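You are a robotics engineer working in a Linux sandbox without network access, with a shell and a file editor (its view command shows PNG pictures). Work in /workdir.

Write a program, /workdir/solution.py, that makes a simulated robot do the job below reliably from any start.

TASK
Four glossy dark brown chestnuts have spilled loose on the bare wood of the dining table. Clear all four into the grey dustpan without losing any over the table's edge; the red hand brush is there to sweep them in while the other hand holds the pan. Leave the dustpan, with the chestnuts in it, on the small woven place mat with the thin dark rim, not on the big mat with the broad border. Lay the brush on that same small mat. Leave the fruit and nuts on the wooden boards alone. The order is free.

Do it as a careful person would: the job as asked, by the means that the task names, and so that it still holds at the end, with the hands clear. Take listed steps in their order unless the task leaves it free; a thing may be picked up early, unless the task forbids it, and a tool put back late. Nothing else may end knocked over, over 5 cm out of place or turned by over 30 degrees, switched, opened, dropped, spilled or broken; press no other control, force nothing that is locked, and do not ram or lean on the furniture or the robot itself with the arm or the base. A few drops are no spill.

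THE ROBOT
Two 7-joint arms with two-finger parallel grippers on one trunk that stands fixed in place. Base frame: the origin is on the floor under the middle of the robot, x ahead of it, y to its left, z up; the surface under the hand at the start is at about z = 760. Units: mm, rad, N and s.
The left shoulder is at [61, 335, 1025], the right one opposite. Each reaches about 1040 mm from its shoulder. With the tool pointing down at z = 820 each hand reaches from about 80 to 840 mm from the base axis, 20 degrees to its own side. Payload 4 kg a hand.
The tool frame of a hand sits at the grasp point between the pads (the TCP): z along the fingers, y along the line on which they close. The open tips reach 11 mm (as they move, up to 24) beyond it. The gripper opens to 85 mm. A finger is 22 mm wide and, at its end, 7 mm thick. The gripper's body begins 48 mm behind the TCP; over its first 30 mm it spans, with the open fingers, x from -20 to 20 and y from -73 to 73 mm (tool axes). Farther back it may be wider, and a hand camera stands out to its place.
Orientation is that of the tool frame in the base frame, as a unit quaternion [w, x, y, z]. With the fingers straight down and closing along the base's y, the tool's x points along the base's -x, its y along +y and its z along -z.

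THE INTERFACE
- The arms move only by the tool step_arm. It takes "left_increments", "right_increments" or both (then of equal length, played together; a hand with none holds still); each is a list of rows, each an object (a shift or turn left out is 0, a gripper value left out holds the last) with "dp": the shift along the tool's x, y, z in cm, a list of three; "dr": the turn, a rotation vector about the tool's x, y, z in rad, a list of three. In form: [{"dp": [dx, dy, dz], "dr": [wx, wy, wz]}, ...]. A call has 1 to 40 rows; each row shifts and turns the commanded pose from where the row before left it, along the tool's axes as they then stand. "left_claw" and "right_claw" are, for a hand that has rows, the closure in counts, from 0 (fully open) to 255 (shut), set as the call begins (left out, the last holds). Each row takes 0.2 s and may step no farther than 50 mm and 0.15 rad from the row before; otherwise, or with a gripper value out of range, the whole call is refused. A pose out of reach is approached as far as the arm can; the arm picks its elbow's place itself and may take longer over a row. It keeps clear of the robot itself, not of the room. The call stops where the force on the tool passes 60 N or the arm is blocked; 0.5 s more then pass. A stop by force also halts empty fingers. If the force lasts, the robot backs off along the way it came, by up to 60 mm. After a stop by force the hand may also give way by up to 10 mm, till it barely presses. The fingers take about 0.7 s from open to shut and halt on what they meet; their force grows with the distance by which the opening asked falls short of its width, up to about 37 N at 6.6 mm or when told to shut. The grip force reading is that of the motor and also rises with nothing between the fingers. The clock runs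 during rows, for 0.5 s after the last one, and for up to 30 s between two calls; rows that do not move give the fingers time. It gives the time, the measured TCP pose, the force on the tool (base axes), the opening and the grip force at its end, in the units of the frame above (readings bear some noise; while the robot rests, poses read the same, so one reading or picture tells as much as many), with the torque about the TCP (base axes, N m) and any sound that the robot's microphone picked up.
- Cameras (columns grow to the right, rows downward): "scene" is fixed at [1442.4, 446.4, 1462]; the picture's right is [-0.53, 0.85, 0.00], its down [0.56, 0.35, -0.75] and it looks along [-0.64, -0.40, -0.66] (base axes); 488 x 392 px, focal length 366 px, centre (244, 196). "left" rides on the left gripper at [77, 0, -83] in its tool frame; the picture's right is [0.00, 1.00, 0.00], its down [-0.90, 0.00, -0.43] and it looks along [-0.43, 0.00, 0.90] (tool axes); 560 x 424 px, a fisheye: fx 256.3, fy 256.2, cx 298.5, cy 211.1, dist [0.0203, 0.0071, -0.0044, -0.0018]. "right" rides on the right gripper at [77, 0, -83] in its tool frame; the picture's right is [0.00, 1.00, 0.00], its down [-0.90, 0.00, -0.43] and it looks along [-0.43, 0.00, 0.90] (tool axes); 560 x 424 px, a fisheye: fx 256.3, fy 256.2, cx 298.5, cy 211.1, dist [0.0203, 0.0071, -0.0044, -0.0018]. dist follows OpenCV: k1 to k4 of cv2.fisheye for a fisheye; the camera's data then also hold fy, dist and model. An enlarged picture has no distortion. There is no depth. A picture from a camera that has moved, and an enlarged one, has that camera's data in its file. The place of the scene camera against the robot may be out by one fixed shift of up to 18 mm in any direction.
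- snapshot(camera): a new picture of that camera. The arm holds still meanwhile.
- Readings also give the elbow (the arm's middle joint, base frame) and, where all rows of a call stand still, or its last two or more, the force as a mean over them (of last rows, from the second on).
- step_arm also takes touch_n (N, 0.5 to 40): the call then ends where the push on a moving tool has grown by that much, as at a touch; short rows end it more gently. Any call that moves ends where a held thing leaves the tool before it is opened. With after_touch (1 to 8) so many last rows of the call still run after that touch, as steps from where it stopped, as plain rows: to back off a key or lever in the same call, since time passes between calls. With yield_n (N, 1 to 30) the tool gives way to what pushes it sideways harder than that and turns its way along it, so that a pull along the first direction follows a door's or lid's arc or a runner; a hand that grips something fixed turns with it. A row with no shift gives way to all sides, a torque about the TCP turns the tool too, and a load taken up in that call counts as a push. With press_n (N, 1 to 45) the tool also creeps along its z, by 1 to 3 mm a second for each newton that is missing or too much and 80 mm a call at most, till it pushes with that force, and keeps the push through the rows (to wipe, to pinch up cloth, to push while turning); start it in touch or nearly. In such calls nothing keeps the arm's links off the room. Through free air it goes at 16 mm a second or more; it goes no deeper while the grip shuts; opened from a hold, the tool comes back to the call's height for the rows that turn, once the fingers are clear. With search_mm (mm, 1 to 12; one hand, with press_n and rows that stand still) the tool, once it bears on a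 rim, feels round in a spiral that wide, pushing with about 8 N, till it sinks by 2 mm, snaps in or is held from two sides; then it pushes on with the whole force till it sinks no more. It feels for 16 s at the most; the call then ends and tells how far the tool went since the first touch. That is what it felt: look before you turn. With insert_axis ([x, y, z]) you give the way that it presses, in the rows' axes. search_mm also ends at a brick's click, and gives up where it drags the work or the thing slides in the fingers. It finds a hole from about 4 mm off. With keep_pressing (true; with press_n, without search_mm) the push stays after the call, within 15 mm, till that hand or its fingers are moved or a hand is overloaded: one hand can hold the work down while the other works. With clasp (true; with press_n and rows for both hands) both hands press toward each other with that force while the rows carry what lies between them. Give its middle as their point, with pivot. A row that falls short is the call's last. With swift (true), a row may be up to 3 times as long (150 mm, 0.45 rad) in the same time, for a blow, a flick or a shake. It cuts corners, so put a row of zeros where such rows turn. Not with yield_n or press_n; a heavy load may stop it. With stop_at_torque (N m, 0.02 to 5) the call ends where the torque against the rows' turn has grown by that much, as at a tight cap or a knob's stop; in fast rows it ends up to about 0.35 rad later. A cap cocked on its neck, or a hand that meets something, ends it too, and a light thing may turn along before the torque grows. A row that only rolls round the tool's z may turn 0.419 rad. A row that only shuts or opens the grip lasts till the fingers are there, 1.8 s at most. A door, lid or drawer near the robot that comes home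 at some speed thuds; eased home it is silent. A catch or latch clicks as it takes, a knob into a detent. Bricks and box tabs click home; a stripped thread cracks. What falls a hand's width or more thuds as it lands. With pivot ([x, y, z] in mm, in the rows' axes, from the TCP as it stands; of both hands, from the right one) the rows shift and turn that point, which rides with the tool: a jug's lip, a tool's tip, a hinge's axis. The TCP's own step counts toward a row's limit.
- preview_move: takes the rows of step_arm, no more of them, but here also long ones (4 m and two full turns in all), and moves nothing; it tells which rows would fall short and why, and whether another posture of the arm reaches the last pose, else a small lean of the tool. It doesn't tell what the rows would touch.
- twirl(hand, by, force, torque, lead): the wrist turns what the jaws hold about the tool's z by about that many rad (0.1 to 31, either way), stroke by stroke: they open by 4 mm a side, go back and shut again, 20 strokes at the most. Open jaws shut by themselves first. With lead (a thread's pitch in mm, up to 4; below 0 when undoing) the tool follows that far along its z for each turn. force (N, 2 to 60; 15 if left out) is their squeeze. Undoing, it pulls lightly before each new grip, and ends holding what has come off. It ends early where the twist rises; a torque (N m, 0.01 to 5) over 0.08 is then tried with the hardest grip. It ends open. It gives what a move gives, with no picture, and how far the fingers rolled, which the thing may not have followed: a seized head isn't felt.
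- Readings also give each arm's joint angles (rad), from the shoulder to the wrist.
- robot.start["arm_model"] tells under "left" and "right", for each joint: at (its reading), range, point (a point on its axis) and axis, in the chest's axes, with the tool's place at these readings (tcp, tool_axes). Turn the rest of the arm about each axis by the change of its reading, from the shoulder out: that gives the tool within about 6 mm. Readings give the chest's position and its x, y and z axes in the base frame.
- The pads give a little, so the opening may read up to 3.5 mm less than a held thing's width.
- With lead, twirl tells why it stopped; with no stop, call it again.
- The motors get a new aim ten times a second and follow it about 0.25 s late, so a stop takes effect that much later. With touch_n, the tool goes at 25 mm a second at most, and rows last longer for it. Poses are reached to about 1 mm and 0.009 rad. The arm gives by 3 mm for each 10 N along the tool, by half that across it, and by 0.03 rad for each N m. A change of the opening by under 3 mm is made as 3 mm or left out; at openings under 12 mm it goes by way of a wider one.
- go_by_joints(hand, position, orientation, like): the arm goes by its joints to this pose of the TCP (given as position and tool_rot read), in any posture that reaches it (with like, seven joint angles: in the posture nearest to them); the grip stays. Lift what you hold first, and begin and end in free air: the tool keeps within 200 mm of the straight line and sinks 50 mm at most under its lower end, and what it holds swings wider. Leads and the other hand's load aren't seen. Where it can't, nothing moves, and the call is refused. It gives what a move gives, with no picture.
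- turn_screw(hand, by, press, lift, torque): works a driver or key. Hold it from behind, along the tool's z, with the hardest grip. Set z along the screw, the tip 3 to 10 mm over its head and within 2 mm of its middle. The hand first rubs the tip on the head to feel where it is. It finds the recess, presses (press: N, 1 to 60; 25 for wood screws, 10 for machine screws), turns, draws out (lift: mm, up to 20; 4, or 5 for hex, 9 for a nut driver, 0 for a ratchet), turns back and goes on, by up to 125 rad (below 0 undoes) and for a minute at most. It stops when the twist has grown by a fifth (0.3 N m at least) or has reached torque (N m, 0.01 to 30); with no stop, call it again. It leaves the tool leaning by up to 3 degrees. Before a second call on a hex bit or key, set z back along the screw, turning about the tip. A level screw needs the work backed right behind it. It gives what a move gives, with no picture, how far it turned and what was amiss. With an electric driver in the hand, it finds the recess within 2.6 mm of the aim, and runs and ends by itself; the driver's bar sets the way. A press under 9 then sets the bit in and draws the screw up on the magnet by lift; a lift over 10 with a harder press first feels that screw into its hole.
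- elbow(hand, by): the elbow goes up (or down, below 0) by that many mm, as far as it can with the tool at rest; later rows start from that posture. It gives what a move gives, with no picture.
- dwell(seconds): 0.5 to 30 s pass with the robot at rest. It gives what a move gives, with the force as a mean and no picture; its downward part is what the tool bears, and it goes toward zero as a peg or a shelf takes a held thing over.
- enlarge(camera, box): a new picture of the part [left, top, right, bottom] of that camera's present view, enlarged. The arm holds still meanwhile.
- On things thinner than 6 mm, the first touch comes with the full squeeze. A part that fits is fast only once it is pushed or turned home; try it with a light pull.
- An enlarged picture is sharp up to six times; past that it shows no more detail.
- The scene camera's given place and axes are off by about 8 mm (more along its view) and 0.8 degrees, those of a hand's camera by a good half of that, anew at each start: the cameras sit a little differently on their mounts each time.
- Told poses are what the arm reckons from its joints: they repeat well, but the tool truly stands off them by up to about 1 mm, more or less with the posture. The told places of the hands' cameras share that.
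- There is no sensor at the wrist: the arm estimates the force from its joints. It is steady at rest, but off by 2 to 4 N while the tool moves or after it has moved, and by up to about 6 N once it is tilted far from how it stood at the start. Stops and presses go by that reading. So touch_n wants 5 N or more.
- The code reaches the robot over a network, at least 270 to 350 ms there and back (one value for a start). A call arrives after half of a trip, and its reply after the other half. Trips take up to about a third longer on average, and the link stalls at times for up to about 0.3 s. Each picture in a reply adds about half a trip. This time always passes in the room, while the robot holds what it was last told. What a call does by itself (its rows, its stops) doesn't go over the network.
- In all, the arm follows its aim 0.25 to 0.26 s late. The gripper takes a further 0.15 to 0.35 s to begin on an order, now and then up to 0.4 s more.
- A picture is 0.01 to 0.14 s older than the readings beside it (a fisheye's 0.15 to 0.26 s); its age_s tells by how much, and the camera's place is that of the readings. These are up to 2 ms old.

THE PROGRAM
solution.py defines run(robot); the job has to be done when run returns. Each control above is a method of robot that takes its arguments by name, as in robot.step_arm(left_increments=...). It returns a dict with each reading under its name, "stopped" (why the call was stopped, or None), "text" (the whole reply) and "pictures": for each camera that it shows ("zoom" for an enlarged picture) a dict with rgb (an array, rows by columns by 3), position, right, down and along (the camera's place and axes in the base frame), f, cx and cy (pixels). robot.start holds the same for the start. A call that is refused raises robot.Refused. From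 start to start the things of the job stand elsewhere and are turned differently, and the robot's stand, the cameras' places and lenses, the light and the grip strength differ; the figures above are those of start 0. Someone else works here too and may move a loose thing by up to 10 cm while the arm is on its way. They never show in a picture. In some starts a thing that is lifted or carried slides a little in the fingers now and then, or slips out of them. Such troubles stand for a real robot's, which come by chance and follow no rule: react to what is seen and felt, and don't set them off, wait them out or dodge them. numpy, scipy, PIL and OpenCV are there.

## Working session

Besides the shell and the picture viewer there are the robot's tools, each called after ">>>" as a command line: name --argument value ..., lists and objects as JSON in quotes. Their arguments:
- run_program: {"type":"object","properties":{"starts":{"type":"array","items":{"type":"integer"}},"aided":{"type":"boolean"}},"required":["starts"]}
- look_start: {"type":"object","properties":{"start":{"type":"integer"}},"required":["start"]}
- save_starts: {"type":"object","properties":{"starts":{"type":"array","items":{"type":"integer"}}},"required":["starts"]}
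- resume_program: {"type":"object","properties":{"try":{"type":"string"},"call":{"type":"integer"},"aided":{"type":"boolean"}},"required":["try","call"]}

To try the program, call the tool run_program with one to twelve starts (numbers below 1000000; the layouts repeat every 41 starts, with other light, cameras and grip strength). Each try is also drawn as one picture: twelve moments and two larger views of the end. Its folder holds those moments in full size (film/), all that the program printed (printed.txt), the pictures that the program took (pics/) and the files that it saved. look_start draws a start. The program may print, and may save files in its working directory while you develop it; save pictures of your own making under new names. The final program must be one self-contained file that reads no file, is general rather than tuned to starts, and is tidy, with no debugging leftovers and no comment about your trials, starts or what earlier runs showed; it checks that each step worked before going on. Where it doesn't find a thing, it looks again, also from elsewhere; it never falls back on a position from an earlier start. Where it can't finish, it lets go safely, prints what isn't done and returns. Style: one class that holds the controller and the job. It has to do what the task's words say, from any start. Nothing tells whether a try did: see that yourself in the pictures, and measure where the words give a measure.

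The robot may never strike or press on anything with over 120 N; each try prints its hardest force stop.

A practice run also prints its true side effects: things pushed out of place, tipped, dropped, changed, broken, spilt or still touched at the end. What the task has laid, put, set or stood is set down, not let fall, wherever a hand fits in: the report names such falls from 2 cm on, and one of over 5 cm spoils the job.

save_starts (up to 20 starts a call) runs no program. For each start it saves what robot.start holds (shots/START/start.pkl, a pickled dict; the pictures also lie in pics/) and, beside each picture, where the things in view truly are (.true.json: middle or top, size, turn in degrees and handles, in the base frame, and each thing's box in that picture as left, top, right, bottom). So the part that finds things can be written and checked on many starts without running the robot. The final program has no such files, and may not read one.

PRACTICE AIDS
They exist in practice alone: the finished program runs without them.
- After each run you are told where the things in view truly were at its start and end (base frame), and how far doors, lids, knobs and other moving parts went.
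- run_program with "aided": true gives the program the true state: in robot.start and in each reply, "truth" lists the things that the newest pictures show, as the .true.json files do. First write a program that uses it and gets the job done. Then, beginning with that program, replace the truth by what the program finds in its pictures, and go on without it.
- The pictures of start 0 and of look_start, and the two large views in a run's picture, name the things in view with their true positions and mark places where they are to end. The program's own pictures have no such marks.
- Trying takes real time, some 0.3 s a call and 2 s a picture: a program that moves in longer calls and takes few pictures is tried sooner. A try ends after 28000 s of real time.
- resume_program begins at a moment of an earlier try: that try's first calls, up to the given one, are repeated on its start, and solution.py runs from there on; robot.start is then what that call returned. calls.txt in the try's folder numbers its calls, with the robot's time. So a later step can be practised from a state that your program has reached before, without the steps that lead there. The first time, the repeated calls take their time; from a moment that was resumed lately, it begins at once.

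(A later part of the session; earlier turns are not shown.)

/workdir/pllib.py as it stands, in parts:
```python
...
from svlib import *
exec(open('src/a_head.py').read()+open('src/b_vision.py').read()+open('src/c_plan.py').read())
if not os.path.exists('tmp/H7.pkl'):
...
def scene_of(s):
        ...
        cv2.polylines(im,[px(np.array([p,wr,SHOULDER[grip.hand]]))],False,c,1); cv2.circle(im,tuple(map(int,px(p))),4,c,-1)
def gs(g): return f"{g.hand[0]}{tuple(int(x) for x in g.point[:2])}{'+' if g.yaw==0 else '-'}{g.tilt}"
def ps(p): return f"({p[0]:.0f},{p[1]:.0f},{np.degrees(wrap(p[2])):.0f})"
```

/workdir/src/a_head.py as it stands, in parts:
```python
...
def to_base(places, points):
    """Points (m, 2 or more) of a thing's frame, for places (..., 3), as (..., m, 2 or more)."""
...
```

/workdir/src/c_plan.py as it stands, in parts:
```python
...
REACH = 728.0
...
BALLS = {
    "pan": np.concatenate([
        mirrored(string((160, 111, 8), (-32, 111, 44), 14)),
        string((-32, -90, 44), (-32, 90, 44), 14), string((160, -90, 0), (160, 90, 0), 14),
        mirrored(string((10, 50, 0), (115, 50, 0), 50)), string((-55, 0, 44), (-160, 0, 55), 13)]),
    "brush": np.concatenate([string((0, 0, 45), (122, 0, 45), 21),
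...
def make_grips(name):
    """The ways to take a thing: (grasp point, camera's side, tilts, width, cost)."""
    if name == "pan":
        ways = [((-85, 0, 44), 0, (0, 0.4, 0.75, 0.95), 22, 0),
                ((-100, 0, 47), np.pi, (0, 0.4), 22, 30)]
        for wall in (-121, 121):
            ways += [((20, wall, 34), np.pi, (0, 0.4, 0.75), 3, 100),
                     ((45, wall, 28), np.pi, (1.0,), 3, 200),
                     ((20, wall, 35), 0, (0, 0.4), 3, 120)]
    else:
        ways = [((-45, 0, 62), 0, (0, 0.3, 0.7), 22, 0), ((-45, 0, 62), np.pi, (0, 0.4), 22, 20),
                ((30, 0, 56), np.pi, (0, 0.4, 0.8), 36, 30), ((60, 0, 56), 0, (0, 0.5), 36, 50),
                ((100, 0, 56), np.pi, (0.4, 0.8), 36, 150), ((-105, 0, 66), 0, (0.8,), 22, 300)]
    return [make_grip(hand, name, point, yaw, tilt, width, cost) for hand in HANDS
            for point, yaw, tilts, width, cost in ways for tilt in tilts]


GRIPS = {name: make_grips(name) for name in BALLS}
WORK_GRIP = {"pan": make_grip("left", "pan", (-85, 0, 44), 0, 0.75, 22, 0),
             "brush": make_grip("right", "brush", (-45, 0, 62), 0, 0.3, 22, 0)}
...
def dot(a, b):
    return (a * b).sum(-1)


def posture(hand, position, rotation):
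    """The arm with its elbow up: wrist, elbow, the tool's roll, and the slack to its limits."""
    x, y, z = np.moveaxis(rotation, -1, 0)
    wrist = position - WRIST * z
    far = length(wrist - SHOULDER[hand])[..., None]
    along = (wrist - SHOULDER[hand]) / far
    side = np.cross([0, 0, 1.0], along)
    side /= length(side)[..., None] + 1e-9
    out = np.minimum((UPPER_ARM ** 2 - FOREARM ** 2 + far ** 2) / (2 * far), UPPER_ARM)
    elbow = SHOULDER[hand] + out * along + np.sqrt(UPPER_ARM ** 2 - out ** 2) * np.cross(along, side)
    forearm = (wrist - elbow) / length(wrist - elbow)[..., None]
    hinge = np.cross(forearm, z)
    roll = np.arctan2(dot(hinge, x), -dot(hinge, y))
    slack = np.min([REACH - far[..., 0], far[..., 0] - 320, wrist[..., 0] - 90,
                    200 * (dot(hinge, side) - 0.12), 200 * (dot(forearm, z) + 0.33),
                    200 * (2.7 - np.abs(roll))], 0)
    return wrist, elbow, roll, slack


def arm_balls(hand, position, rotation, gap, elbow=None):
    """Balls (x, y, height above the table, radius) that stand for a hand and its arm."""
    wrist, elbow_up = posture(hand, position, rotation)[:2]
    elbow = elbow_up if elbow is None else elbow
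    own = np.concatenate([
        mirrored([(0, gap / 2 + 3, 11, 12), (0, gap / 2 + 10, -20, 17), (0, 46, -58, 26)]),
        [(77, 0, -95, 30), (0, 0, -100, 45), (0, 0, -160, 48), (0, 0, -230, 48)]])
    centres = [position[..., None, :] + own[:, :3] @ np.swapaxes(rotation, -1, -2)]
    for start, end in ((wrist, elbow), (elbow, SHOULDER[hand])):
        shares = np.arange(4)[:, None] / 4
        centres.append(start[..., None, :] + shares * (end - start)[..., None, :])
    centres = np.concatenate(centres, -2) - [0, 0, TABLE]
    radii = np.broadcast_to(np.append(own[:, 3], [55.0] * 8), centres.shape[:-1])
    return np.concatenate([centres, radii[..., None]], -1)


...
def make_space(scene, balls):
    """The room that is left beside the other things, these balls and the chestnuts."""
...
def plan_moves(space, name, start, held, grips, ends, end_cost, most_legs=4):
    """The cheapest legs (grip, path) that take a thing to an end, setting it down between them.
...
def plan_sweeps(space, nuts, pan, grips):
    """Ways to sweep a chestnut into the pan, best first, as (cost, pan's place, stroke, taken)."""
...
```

>>> run_program --starts '[13]' --aided true

```text
start 13: the program ran to its end; ended at 128 s after 71 calls; force stops 0; side effects: none; picture: runs/012_start13/film.png
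truly, at the start (base frame, mm): chestnut middle [563.0, -182.0, 769.0], turned -89.0 degrees; dustpan top [990.0, -120.0, 765.0], turned 97.0 degrees; chestnut middle [698.0, -257.0, 770.0], turned 171.0 degrees; chestnut middle [641.0, -224.0, 769.0], turned 52.0 degrees; chestnut middle [708.0, -514.0, 769.0], turned 12.0 degrees; dustpan middle [995.0, -157.0, 792.0], turned 97.0 degrees; bamboo place mat middle [810.0, 280.0, 762.0], turned 90.0 degrees; hand brush middle [584.0, 1.0, 799.0], turned 155.0 degrees
truly, at the end (base frame, mm): chestnut middle [563.0, -182.0, 769.0], turned -89.0 degrees; dustpan top [972.0, -167.0, 765.0], turned 62.0 degrees; chestnut middle [698.0, -257.0, 770.0], turned 171.0 degrees; chestnut middle [641.0, -224.0, 769.0], turned 52.0 degrees; chestnut middle [708.0, -514.0, 769.0], turned 12.0 degrees; dustpan middle [955.0, -200.0, 792.0], turned 62.0 degrees; bamboo place mat middle [810.0, 280.0, 762.0], turned 90.0 degrees; hand brush middle [584.0, 1.0, 799.0], turned 155.0 degrees; torch gas valve middle [855.0, -531.0, 887.0], turned to 0.0 degrees (shut 0.0, open 90.0); torch spark button middle [827.0, -532.0, 908.0], slid to -0.0 (shut 0.0, open 4.0); cook's torch middle [838.0, -562.0, 832.0], turned 20.0 degrees; candle middle [1090.0, -475.0, 837.0], turned 0.0 degrees; enamel chamberstick middle [1096.0, -465.0, 782.0], turned 60.0 degrees; candle snuffer middle [1011.0, -565.0, 781.0], turned 3.0 degrees
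truly, parts that move: torch spark button slides from 0 (shut) to 4 (open) mm: -0 at the start, -0 to -0 on the way, -0 at the end; torch gas valve turns from 0 (shut) to 90 (open) degrees: 0 at the start, 0 to 0 on the way, 0 at the end
14, 15, 16, 17, 18, 19, 20, 21, 22, 23, 24, 25 (row 14: joint 6, 7 at its end (1 is at the shoulder); short by 8.0 mm  
(600, 335, 0, 0.3) e1 0.01 model 482 0.0 0.6 0.0 sw 1.71 [ 2.4 -1.4  1.2  1.8 -1.6 -1.7  2.1] dt1.0  
[-1.014, 0.367, 0.138, 1.251, -0.058, 1.326, 0.042]
[0.065, 0.817, -0.173, 1.124, 0.305, 0.468, -0.232] 4.5
r [ 861.5 -216.7  918.7] err [0.2 0.  0.2] rot err 0.004 F [1.1, -2.5, -1.6] T [0.32, -0.16, 0.49] gap 42.0 0.1 t 105.0
r [ 935.7 -207.4  848.3] err [-0.   0.2  0.3] rot err 0.004 F [-1.2, -1.8, -1.7] T [0.26, -0.46, 0.27] gap 42.0 0.1 t 106.8
r [ 935.5 -207.7  797.7] err [-0.2 -0.1 -0.3] rot err 0.005 F [-0.5, -2.9, -0.7] T [0.5, -0.19, 0.46] gap 42.0 0.1 t 109.6
right grip 255 2.8 33.9 F [0.2, -2.4, -0.6] T [0.53, -0.36, 0.44] None
   T chestn [563, -182, 769] y-89 t0 | chestn [698, -257, 770] y171 t0 | chestn [641, -224, 769] y52 t0 | chestn [708, -514, 769] y12 t0 | dustpa [996, -158, 792] y97 t0 | hand b [584, 1, 799] y155 t0
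r [ 935.6 -208.2  817.9] err [-0.1 -0.6 -0.1] rot err 0.011 F [0.1, -1.7, -4.8] T [0.07, -0.17, 0.18] gap 3.2 33.8 t 114.7
   T chestn [563, -182, 769] y-89 t0 | chestn [698, -257, 770] y171 t0 | chestn [641, -224, 769] y52 t0 | chestn [708, -514, 769] y12 t0 | dustpa [996, -158, 812] y97 t0 | hand b [584, 1, 799] y155 t0
r [ 875.8 -207.8  818.8] err [ 0.1 -0.2  0.8] rot err 0.01 F [1.5, -2.1, -3.0] T [0.13, 0.28, 0.28] gap 3.2 33.4 t 118.3
   T chestn [563, -182, 769] y-89 t0 | chestn [698, -257, 770] y171 t0 | chestn [641, -224, 769] y52 t0 | chestn [708, -514, 769] y12 t0 | dustpa [954, -200, 811] y63 t1 | hand b [584, 1, 799] y155 t0
STOPPED stopped in row 13 (right hand): the force on the tool changed by as much as was asked; the commanded pose now lies on the row's line, as far along as the tool got
r [ 876.3 -207.6  798. ] err [0.6 0.  6. ] rot err 0.005 F [0.8, -0.6, -1.5] T [-0.19, -0.3, 0.14] gap 2.8 33.1 t 122.3
   T chestn [563, -182, 769] y-89 t0 | chestn [698, -257, 770] y171 t0 | chestn [641, -224, 769] y52 t0 | chestn [708, -514, 769] y12 t0 | dustpa [955, -200, 792] y62 t0 | hand b [584, 1, 799] y155 t0
right grip 130 42.0 0.0 F [0.1, -2.1, 0.8] T [0.31, 0.07, 0.32] None
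   T chestn [563, -182, 769] y-89 t0 | chestn [698, -257, 770] y171 t0 | chestn [641, -224, 769] y52 t0 | chestn [708, -514, 769] y12 t0 | dustpa [955, -200, 792] y62 t0 | hand b [584, 1, 799] y155 t0
r [ 875.3 -207.3  918.2] err [-0.4  0.3  0.2] rot err 0.004 F [0.5, -1.5, -1.4] T [0.04, -0.13, 0.32] gap 42.0 0.1 t 128.1
```

```bash
cd /workdir; head -60 runs/012_start13/printed.txt | cut -c1-230
```

```text
home left [500.0, 334.9, 1060.4] [0.005, 0.316, 0.03, 1.431, -0.009, 1.398, 0.023] 8.0 None
home right [500.0, -334.9, 1060.4] [-0.019, 0.318, -0.009, 1.429, 0.003, 1.396, 0.016] 16.0 None
[-0.454, 0.518, 1.145, 1.272, -0.548, 1.445, 0.419] 3.8999999999999986
(750, 100, -30, 0.75) e1 0.01 model 534 -1.0 0.2 -1.1 sw 0.24 [ 0.1  0.8 -0.3  1.5 -0.   0.1  0.3] dt1.1  
(750, 100, -60, 0.75) e0 0.01 model 596 -0.9 0.8 -1.6 sw 0.71 [-0.3  1.  -0.8  1.3  0.1  0.6  0.9] dt1.1  
(700, 150, -90, 0.75) e0 0.01 model 649 -0.8 1.3 -1.9 sw 0.95 [-0.4  1.2 -1.   1.   0.2  1.2  1.4] dt1.0  
(600, 200, -120, 0.75) e1 0.01 model 656 -0.6 1.7 -2.3 sw 1.02 [-0.4  1.2 -1.1  0.9  0.3  1.6  1.8] dt1.1  
(520, 220, -90, 0.75) e1 0.01 model 482 -0.8 1.1 -2.3 sw 0.89 [-0.8  1.  -1.1  1.7  0.1  0.8  1.5] dt1.0  
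(435, 217, -75, 0.75) e1 0.01 model 348 -1.1 0.9 -2.5 sw 0.80 [-1.1  0.8 -1.2  2.2  0.   0.4  1.4] dt1.8  
(450, 200, -45, 0.75) e1 0.00 model 264 -1.9 0.6 -2.6 sw 0.60 [-0.9  0.6 -1.1  2.4 -0.2 -0.2  1. ] dt1.0  
(480, 100, -30, 0.75) e1 0.01 model 291 -3.1 0.3 -3.1 sw 0.41 [-0.2  0.5 -0.9  2.4 -0.8 -0.5  0.9] dt1.9  
(480, 0, -15, 0.75) e2 0.00 model 370 1.8 0.4 2.3 sw 0.42 [ 0.4  0.6 -0.7  2.1 -1.3 -0.8  1. ] dt1.1  
(480, 0, -45, 0.75) e1 0.01 model 345 -2.7 0.3 -2.8 sw 0.45 [-0.   0.6 -0.8  2.2 -0.8 -0.4  1.1] dt1.1  
(480, 0, -75, 0.75) e1 0.00 model 403 -1.4 0.6 -2.2 sw 0.55 [-0.3  0.7 -0.9  2.  -0.4  0.2  1.4] dt1.8  
(400, -200, -100, 0.75) e1 0.01 model 510 -1.1 0.7 -1.9 sw 0.51 [ 0.3  0.8 -0.7  1.6 -0.3  0.4  1.3] dt1.0  
(400, -400, -100, 0.75) e2 0.01 model 657 -0.8 0.8 -1.2 sw 0.41 [ 0.8  1.  -0.4  1.  -0.2  0.7  1. ] dt1.8  
(550, -100, -60, 0.75) e0 0.01 model 472 -1.4 0.3 -1.8 sw 0.35 [ 0.2  0.7 -0.5  1.8 -0.4  0.1  0.9] dt1.1  
(600, 100, 0, 0.75) e1 0.00 model 418 1.6 0.4 2.1 sw -0.15 [ 0.8  0.6  0.3  2.  -1.6 -0.3  1. ] dt1.7  
(600, 100, 45, 0.75) e1 0.01 model 558 0.9 1.1 2.0 sw -0.07 [ 0.8  0.8  0.1  1.5 -2.3 -1.   1.1] dt1.1  
(600, 100, 90, 0.75) e1 0.00 model 708 0.6 1.9 2.2 sw -0.12 [ 0.7  1.2  0.2  0.6 -2.7 -1.8  1. ] dt1.1  
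(600, 100, 90, 0.3) e1 0.01 model 655 0.3 1.5 2.2 sw 0.17 [ 0.5  0.9 -0.2  1.  -2.7 -1.5  0.9] dt1.0  
(400, 250, 90, 0.3) e1 0.01 model 421 0.3 1.0 2.3 sw 0.10 [ 0.3  0.4 -0.2  2.  -2.7 -1.   0.8] dt1.0  
(330, 335, 90, 0.3) e2 0.01 model 335 0.4 0.8 2.2 sw 0.05 [ 0.1  0.2 -0.2  2.2 -2.7 -0.8  0.9] dt1.1  
(330, 335, 0, 0.3) e2 0.01 model 250 0.0 0.4 0.0 sw 0.03 [ 0.4 -0.1  0.4  2.5 -3.1 -0.4  3.1] dt1.4  
(330, 335, -90, 0.3) e3 1.58 model 335 -0.4 0.8 -2.2 sw 0.04 [ 0.4 -0.1  0.4  2.5 -3.1 -0.4  3.1] dt-2.0 left hand would fall short: row 1, 2, 3, 4, 5, 6, 7, 8, 9, 10, 11, 12, 13, 14, 15, 16 (row 1: joint 4, 5, 7 at its end (1 is 
(330, 335, -140, 0.3) e4 2.45 model 387 -0.2 1.0 -2.7 sw 0.03 [ 0.4 -0.1  0.4  2.5 -3.1 -0.4  3.1] dt-3.8 left hand would fall short: row 1, 2, 3, 4, 5, 6, 7, 8, 9, 10, 11, 12, 13, 14, 15, 16, 17, 18, 19, 20, 21, 22, 23, 24, 25 (r
(500, 335, -140, 0.3) e83 1.18 model 543 -0.2 1.3 -2.6 sw 2.08 [ 2.3 -1.7  0.7  2.1 -1.9 -2.   3.1] dt0.3 left hand would fall short: row 14, 15, 16, 17, 18, 19, 20, 21, 22, 23, 24, 25 (row 14: joint 6, 7 at its end (1 is at the s
(600, 335, 0, 0.3) e1 0.01 model 482 0.0 0.6 0.0 sw 1.71 [ 2.4 -1.4  1.2  1.8 -1.6 -1.7  2.1] dt1.0  
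[-1.014, 0.367, 0.138, 1.251, -0.058, 1.326, 0.042]
[0.065, 0.817, -0.173, 1.124, 0.305, 0.468, -0.232] 4.5
r [ 861.5 -216.7  918.7] err [0.2 0.  0.2] rot err 0.004 F [1.1, -2.5, -1.6] T [0.32, -0.16, 0.49] gap 42.0 0.1 t 105.0
r [ 935.7 -207.4  848.3] err [-0.   0.2  0.3] rot err 0.004 F [-1.2, -1.8, -1.7] T [0.26, -0.46, 0.27] gap 42.0 0.1 t 106.8
r [ 935.5 -207.7  797.7] err [-0.2 -0.1 -0.3] rot err 0.005 F [-0.5, -2.9, -0.7] T [0.5, -0.19, 0.46] gap 42.0 0.1 t 109.6
right grip 255 2.8 33.9 F [0.2, -2.4, -0.6] T [0.53, -0.36, 0.44] None
   T chestn [563, -182, 769] y-89 t0 | chestn [698, -257, 770] y171 t0 | chestn [641, -224, 769] y52 t0 | chestn [708, -514, 769] y12 t0 | dustpa [996, -158, 792] y97 t0 | hand b [584, 1, 799] y155 t0
r [ 935.6 -208.2  817.9] err [-0.1 -0.6 -0.1] rot err 0.011 F [0.1, -1.7, -4.8] T [0.07, -0.17, 0.18] gap 3.2 33.8 t 114.7
   T chestn [563, -182, 769] y-89 t0 | chestn [698, -257, 770] y171 t0 | chestn [641, -224, 769] y52 t0 | chestn [708, -514, 769] y12 t0 | dustpa [996, -158, 812] y97 t0 | hand b [584, 1, 799] y155 t0
r [ 875.8 -207.8  818.8] err [ 0.1 -0.2  0.8] rot err 0.01 F [1.5, -2.1, -3.0] T [0.13, 0.28, 0.28] gap 3.2 33.4 t 118.3
   T chestn [563, -182, 769] y-89 t0 | chestn [698, -257, 770] y171 t0 | chestn [641, -224, 769] y52 t0 | chestn [708, -514, 769] y12 t0 | dustpa [954, -200, 811] y63 t1 | hand b [584, 1, 799] y155 t0
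STOPPED stopped in row 13 (right hand): the force on the tool changed by as much as was asked; the commanded pose now lies on the row's line, as far along as the tool got
r [ 876.3 -207.6  798. ] err [0.6 0.  6. ] rot err 0.005 F [0.8, -0.6, -1.5] T [-0.19, -0.3, 0.14] gap 2.8 33.1 t 122.3
   T chestn [563, -182, 769] y-89 t0 | chestn [698, -257, 770] y171 t0 | chestn [641, -224, 769] y52 t0 | chestn [708, -514, 769] y12 t0 | dustpa [955, -200, 792] y62 t0 | hand b [584, 1, 799] y155 t0
right grip 130 42.0 0.0 F [0.1, -2.1, 0.8] T [0.31, 0.07, 0.32] None
   T chestn [563, -182, 769] y-89 t0 | chestn [698, -257, 770] y171 t0 | chestn [641, -224, 769] y52 t0 | chestn [708, -514, 769] y12 t0 | dustpa [955, -200, 792] y62 t0 | hand b [584, 1, 799] y155 t0
r [ 875.3 -207.3  918.2] err [-0.4  0.3  0.2] rot err 0.004 F [0.5, -1.5, -1.4] T [0.04, -0.13, 0.32] gap 42.0 0.1 t 128.1
```

```bash
cd /workdir; python3 - <<'E'
s=open('src/c_plan.py').read()
a=s.index("    hinge = np.cross(forearm, z)"); b=s.index("def arm_balls")
s=s[:a]+'''    straight = dot(forearm, z)
    hinge = side - (dot(side, z) / (1.001 + straight))[..., None] * (forearm + z)
    roll = np.arctan2(dot(hinge, x), -dot(hinge, y))
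    slack = np.min([REACH - far[..., 0], far[..., 0] - 280, wrist[..., 0] - 90,
                    200 * (straight + 0.33), 200 * (2.7 - np.abs(roll))], 0)
    return wrist, elbow, roll, slack


'''+s[b:]
s=s.replace('''                     ((20, wall, 35), 0, (0, 0.4), 3, 120)]''','''                     ((20, wall, 35), 0, (0, 0.4), 3, 120),
                     ((-42, 0.55 * wall, 38), -np.copysign(np.pi / 2, wall), (0.4, 0.8), 3, 130)]''')
open('src/c_plan.py','w').write(s)
s=open('pllib.py').read()
s=s.replace("{'+' if g.yaw==0 else '-'}","{'+' if g.yaw==0 else '-' if g.yaw>3 else '>'}")
open('pllib.py','w').write(s)
E
cat > t.py <<'E'
from pllib import *
for s in range(41):
    sc,P=scene_of(s); o=f'{s:2d}'
    for name,other in (('pan','brush'),('brush','pan')):
        t0=time.time(); sp=make_space(sc,to_base(P[other],BALLS[other])); W=WORK_GRIP[name]
        legs=plan_moves(sp,name,P[name],None,GRIPS[name]+[W],[],lambda g,pl,e:0 if g is W else np.inf)
        o+=f' | '+('NONE' if legs is None else ' '.join(f'{gs(g)}' for g,p in legs[:-1]))
        if legs: P[name]=legs[-1][1][-1]
    sp=make_space(sc,[]); t0=time.time(); S=plan_sweeps(sp,sc.nuts,P['pan'],WORK_GRIP)
    o+=f' | sweeps {[int(sum(x[3][i] for x in S)) for i in range(len(sc.nuts))]} {[int(min([x[0] for x in S if x[3][i]]+[9999])) for i in range(len(sc.nuts))]}'
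    print(o,flush=True)
E
python3 t.py
```

```text
 0 | r(20, -121)-0.75 r(20, -121)-0 | l(30, 0)-0.4 | sweeps [2, 2, 5, 2] [561, 561, 75, 75]
 1 | r(45, -121)-1.0 r(-42, -66)>0.4 | l(30, 0)-0.4 | sweeps [0, 0, 1, 12] [9999, 9999, 302, 302]
 2 | r(-85, 0)+0.4 |  | sweeps [5, 3, 0, 3] [154, 154, 9999, 154]
 3 | r(20, -121)-0 | l(30, 0)-0.4 | sweeps [0, 0, 2, 1] [9999, 9999, 1905, 1905]
 4 | r(45, -121)-1.0 r(20, -121)-0 | l(-45, 0)-0.4 | sweeps [0, 0, 2, 2] [9999, 9999, 1822, 1822]
 5 | r(20, 121)-0.75 r(20, -121)-0.75 r(-42, -66)>0.4 | l(30, 0)-0.8 | sweeps [3, 8, 15, 15] [393, -267, -267, -267]
 6 | r(20, 121)-0.75 r(20, -121)-0.4 | l(30, 0)-0 | sweeps [3, 16, 16, 5] [25, -351, -351, -351]
 7 | r(-85, 0)+0.75 |  | sweeps [1, 3, 3, 6] [709, 2072, 413, 474]
 8 | r(20, 121)-0.75 r(20, -121)-0.4 | l(30, 0)-0.8 | sweeps [0, 8, 12, 0] [9999, 283, 346, 9999]
 9 | r(45, -121)-1.0 | l(30, 0)-0 | sweeps [1, 0, 8, 14] [683, 9999, 550, 358]
10 | r(45, -121)-1.0 r(-42, -66)>0.8 | r(30, 0)-0.4 | sweeps [2, 2, 10, 26] [168, 168, 160, 160]
11 | r(45, 121)-1.0 r(-42, 66)>0.8 r(-85, 0)+0.75 | l(100, 0)-0.8 | sweeps [1, 20, 0, 4] [943, -18, 9999, -18]
12 | r(20, -121)-0.75 r(-42, -66)>0.8 |  | sweeps [0, 12, 3, 0] [9999, 281, 794, 9999]
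13 | r(-42, 66)>0.8 |  | sweeps [0, 7, 12, 0] [9999, 76, 76, 9999]
14 | r(45, 121)-1.0 |  | sweeps [4, 4, 0, 1] [699, 699, 9999, 580]
15 | r(-85, 0)+0.4 |  | sweeps [0, 2, 25, 0] [9999, 117, 117, 9999]
16 | r(20, 121)-0.75 r(20, -121)-0.75 r(20, -121)-0 | r(-45, 0)-0.4 | sweeps [3, 7, 1, 17] [457, 83, 457, 83]
17 | r(20, -121)-0.75 |  | sweeps [0, 0, 0, 13] [9999, 9999, 9999, 312]
18 | r(20, -121)-0.75 | l(30, 0)-0 | sweeps [2, 2, 5, 11] [2018, 517, 125, 125]
19 | r(20, 121)-0.4 r(-85, 0)+0 |  | sweeps [0, 0, 0, 0] [9999, 9999, 9999, 9999]
20 | r(-42, 66)>0.8 |  | sweeps [3, 8, 0, 4] [359, 359, 9999, 718]
21 | r(20, -121)-0.4 |  | sweeps [0, 0, 0, 0] [9999, 9999, 9999, 9999]
22 | l(20, -121)-0.4 | NONE | sweeps [0, 0, 0, 0] [9999, 9999, 9999, 9999]
23 | r(-42, 66)>0.4 r(-85, 0)+0.4 | l(30, 0)-0.8 | sweeps [3, 0, 0, 9] [1044, 9999, 9999, 571]
24 | r(20, -121)-0.75 |  | sweeps [0, 0, 0, 0] [9999, 9999, 9999, 9999]
25 | r(20, -121)-0.75 | r(-45, 0)-0.4 | sweeps [6, 0, 0, 4] [-6, 9999, 9999, -6]
26 | r(20, 121)+0.4 | l(30, 0)-0.4 | sweeps [0, 0, 2, 1] [9999, 9999, 2269, 254]
27 | r(20, 121)-0.75 r(20, -121)-0.75 r(-42, -66)>0.4 | r(30, 0)-0 | sweeps [6, 17, 1, 19] [192, 45, 484, 45]
28 | r(20, -121)-0.75 |  | sweeps [0, 4, 0, 0] [9999, 665, 9999, 9999]
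29 | r(20, 121)-0.75 r(20, -121)-0.4 |  | sweeps [0, 7, 12, 3] [9999, 1499, 113, 113]
30 | r(20, 121)-0.75 r(-42, 66)>0.8 r(-85, 0)+0.75 |  | sweeps [2, 14, 10, 1] [742, 97, 97, 984]
31 | r(45, 121)-1.0 r(20, -121)-0.75 | l(30, 0)-0.4 | sweeps [8, 11, 9, 7] [-117, -117, -117, -117]
32 | r(20, 121)+0.4 | r(30, 0)-0.4 | sweeps [0, 1, 9, 2] [9999, -286, -286, -286]
33 | r(20, 121)-0.75 r(20, -121)-0 | l(30, 0)-0.4 | sweeps [0, 1, 1, 0] [9999, 725, 2617, 9999]
34 | r(-85, 0)+0.4 |  | sweeps [4, 2, 8, 2] [523, 40, 40, 662]
35 | r(-85, 0)+0.75 | l(-45, 0)-0.4 | sweeps [0, 4, 5, 0] [9999, 360, 360, 9999]
36 | r(20, -121)-0.75 | l(30, 0)-0 | sweeps [1, 1, 1, 7] [108, 108, 108, -144]
37 | r(45, 121)-1.0 r(-42, -66)>0.8 | l(30, 0)-0.4 | sweeps [2, 3, 0, 1] [287, 287, 9999, 693]
38 | r(20, 121)-0.75 r(-100, 0)-0.4 | l(30, 0)-0.4 | sweeps [0, 0, 0, 2] [9999, 9999, 9999, -128]
39 | r(20, 121)-0.75 r(20, -121)-0.75 r(-42, -66)>0.4 | r(30, 0)-0.4 | sweeps [3, 7, 3, 0] [113, 113, 376, 9999]
40 | r(45, 121)-1.0 |  | sweeps [4, 8, 0, 11] [769, 223, 9999, 223]
```

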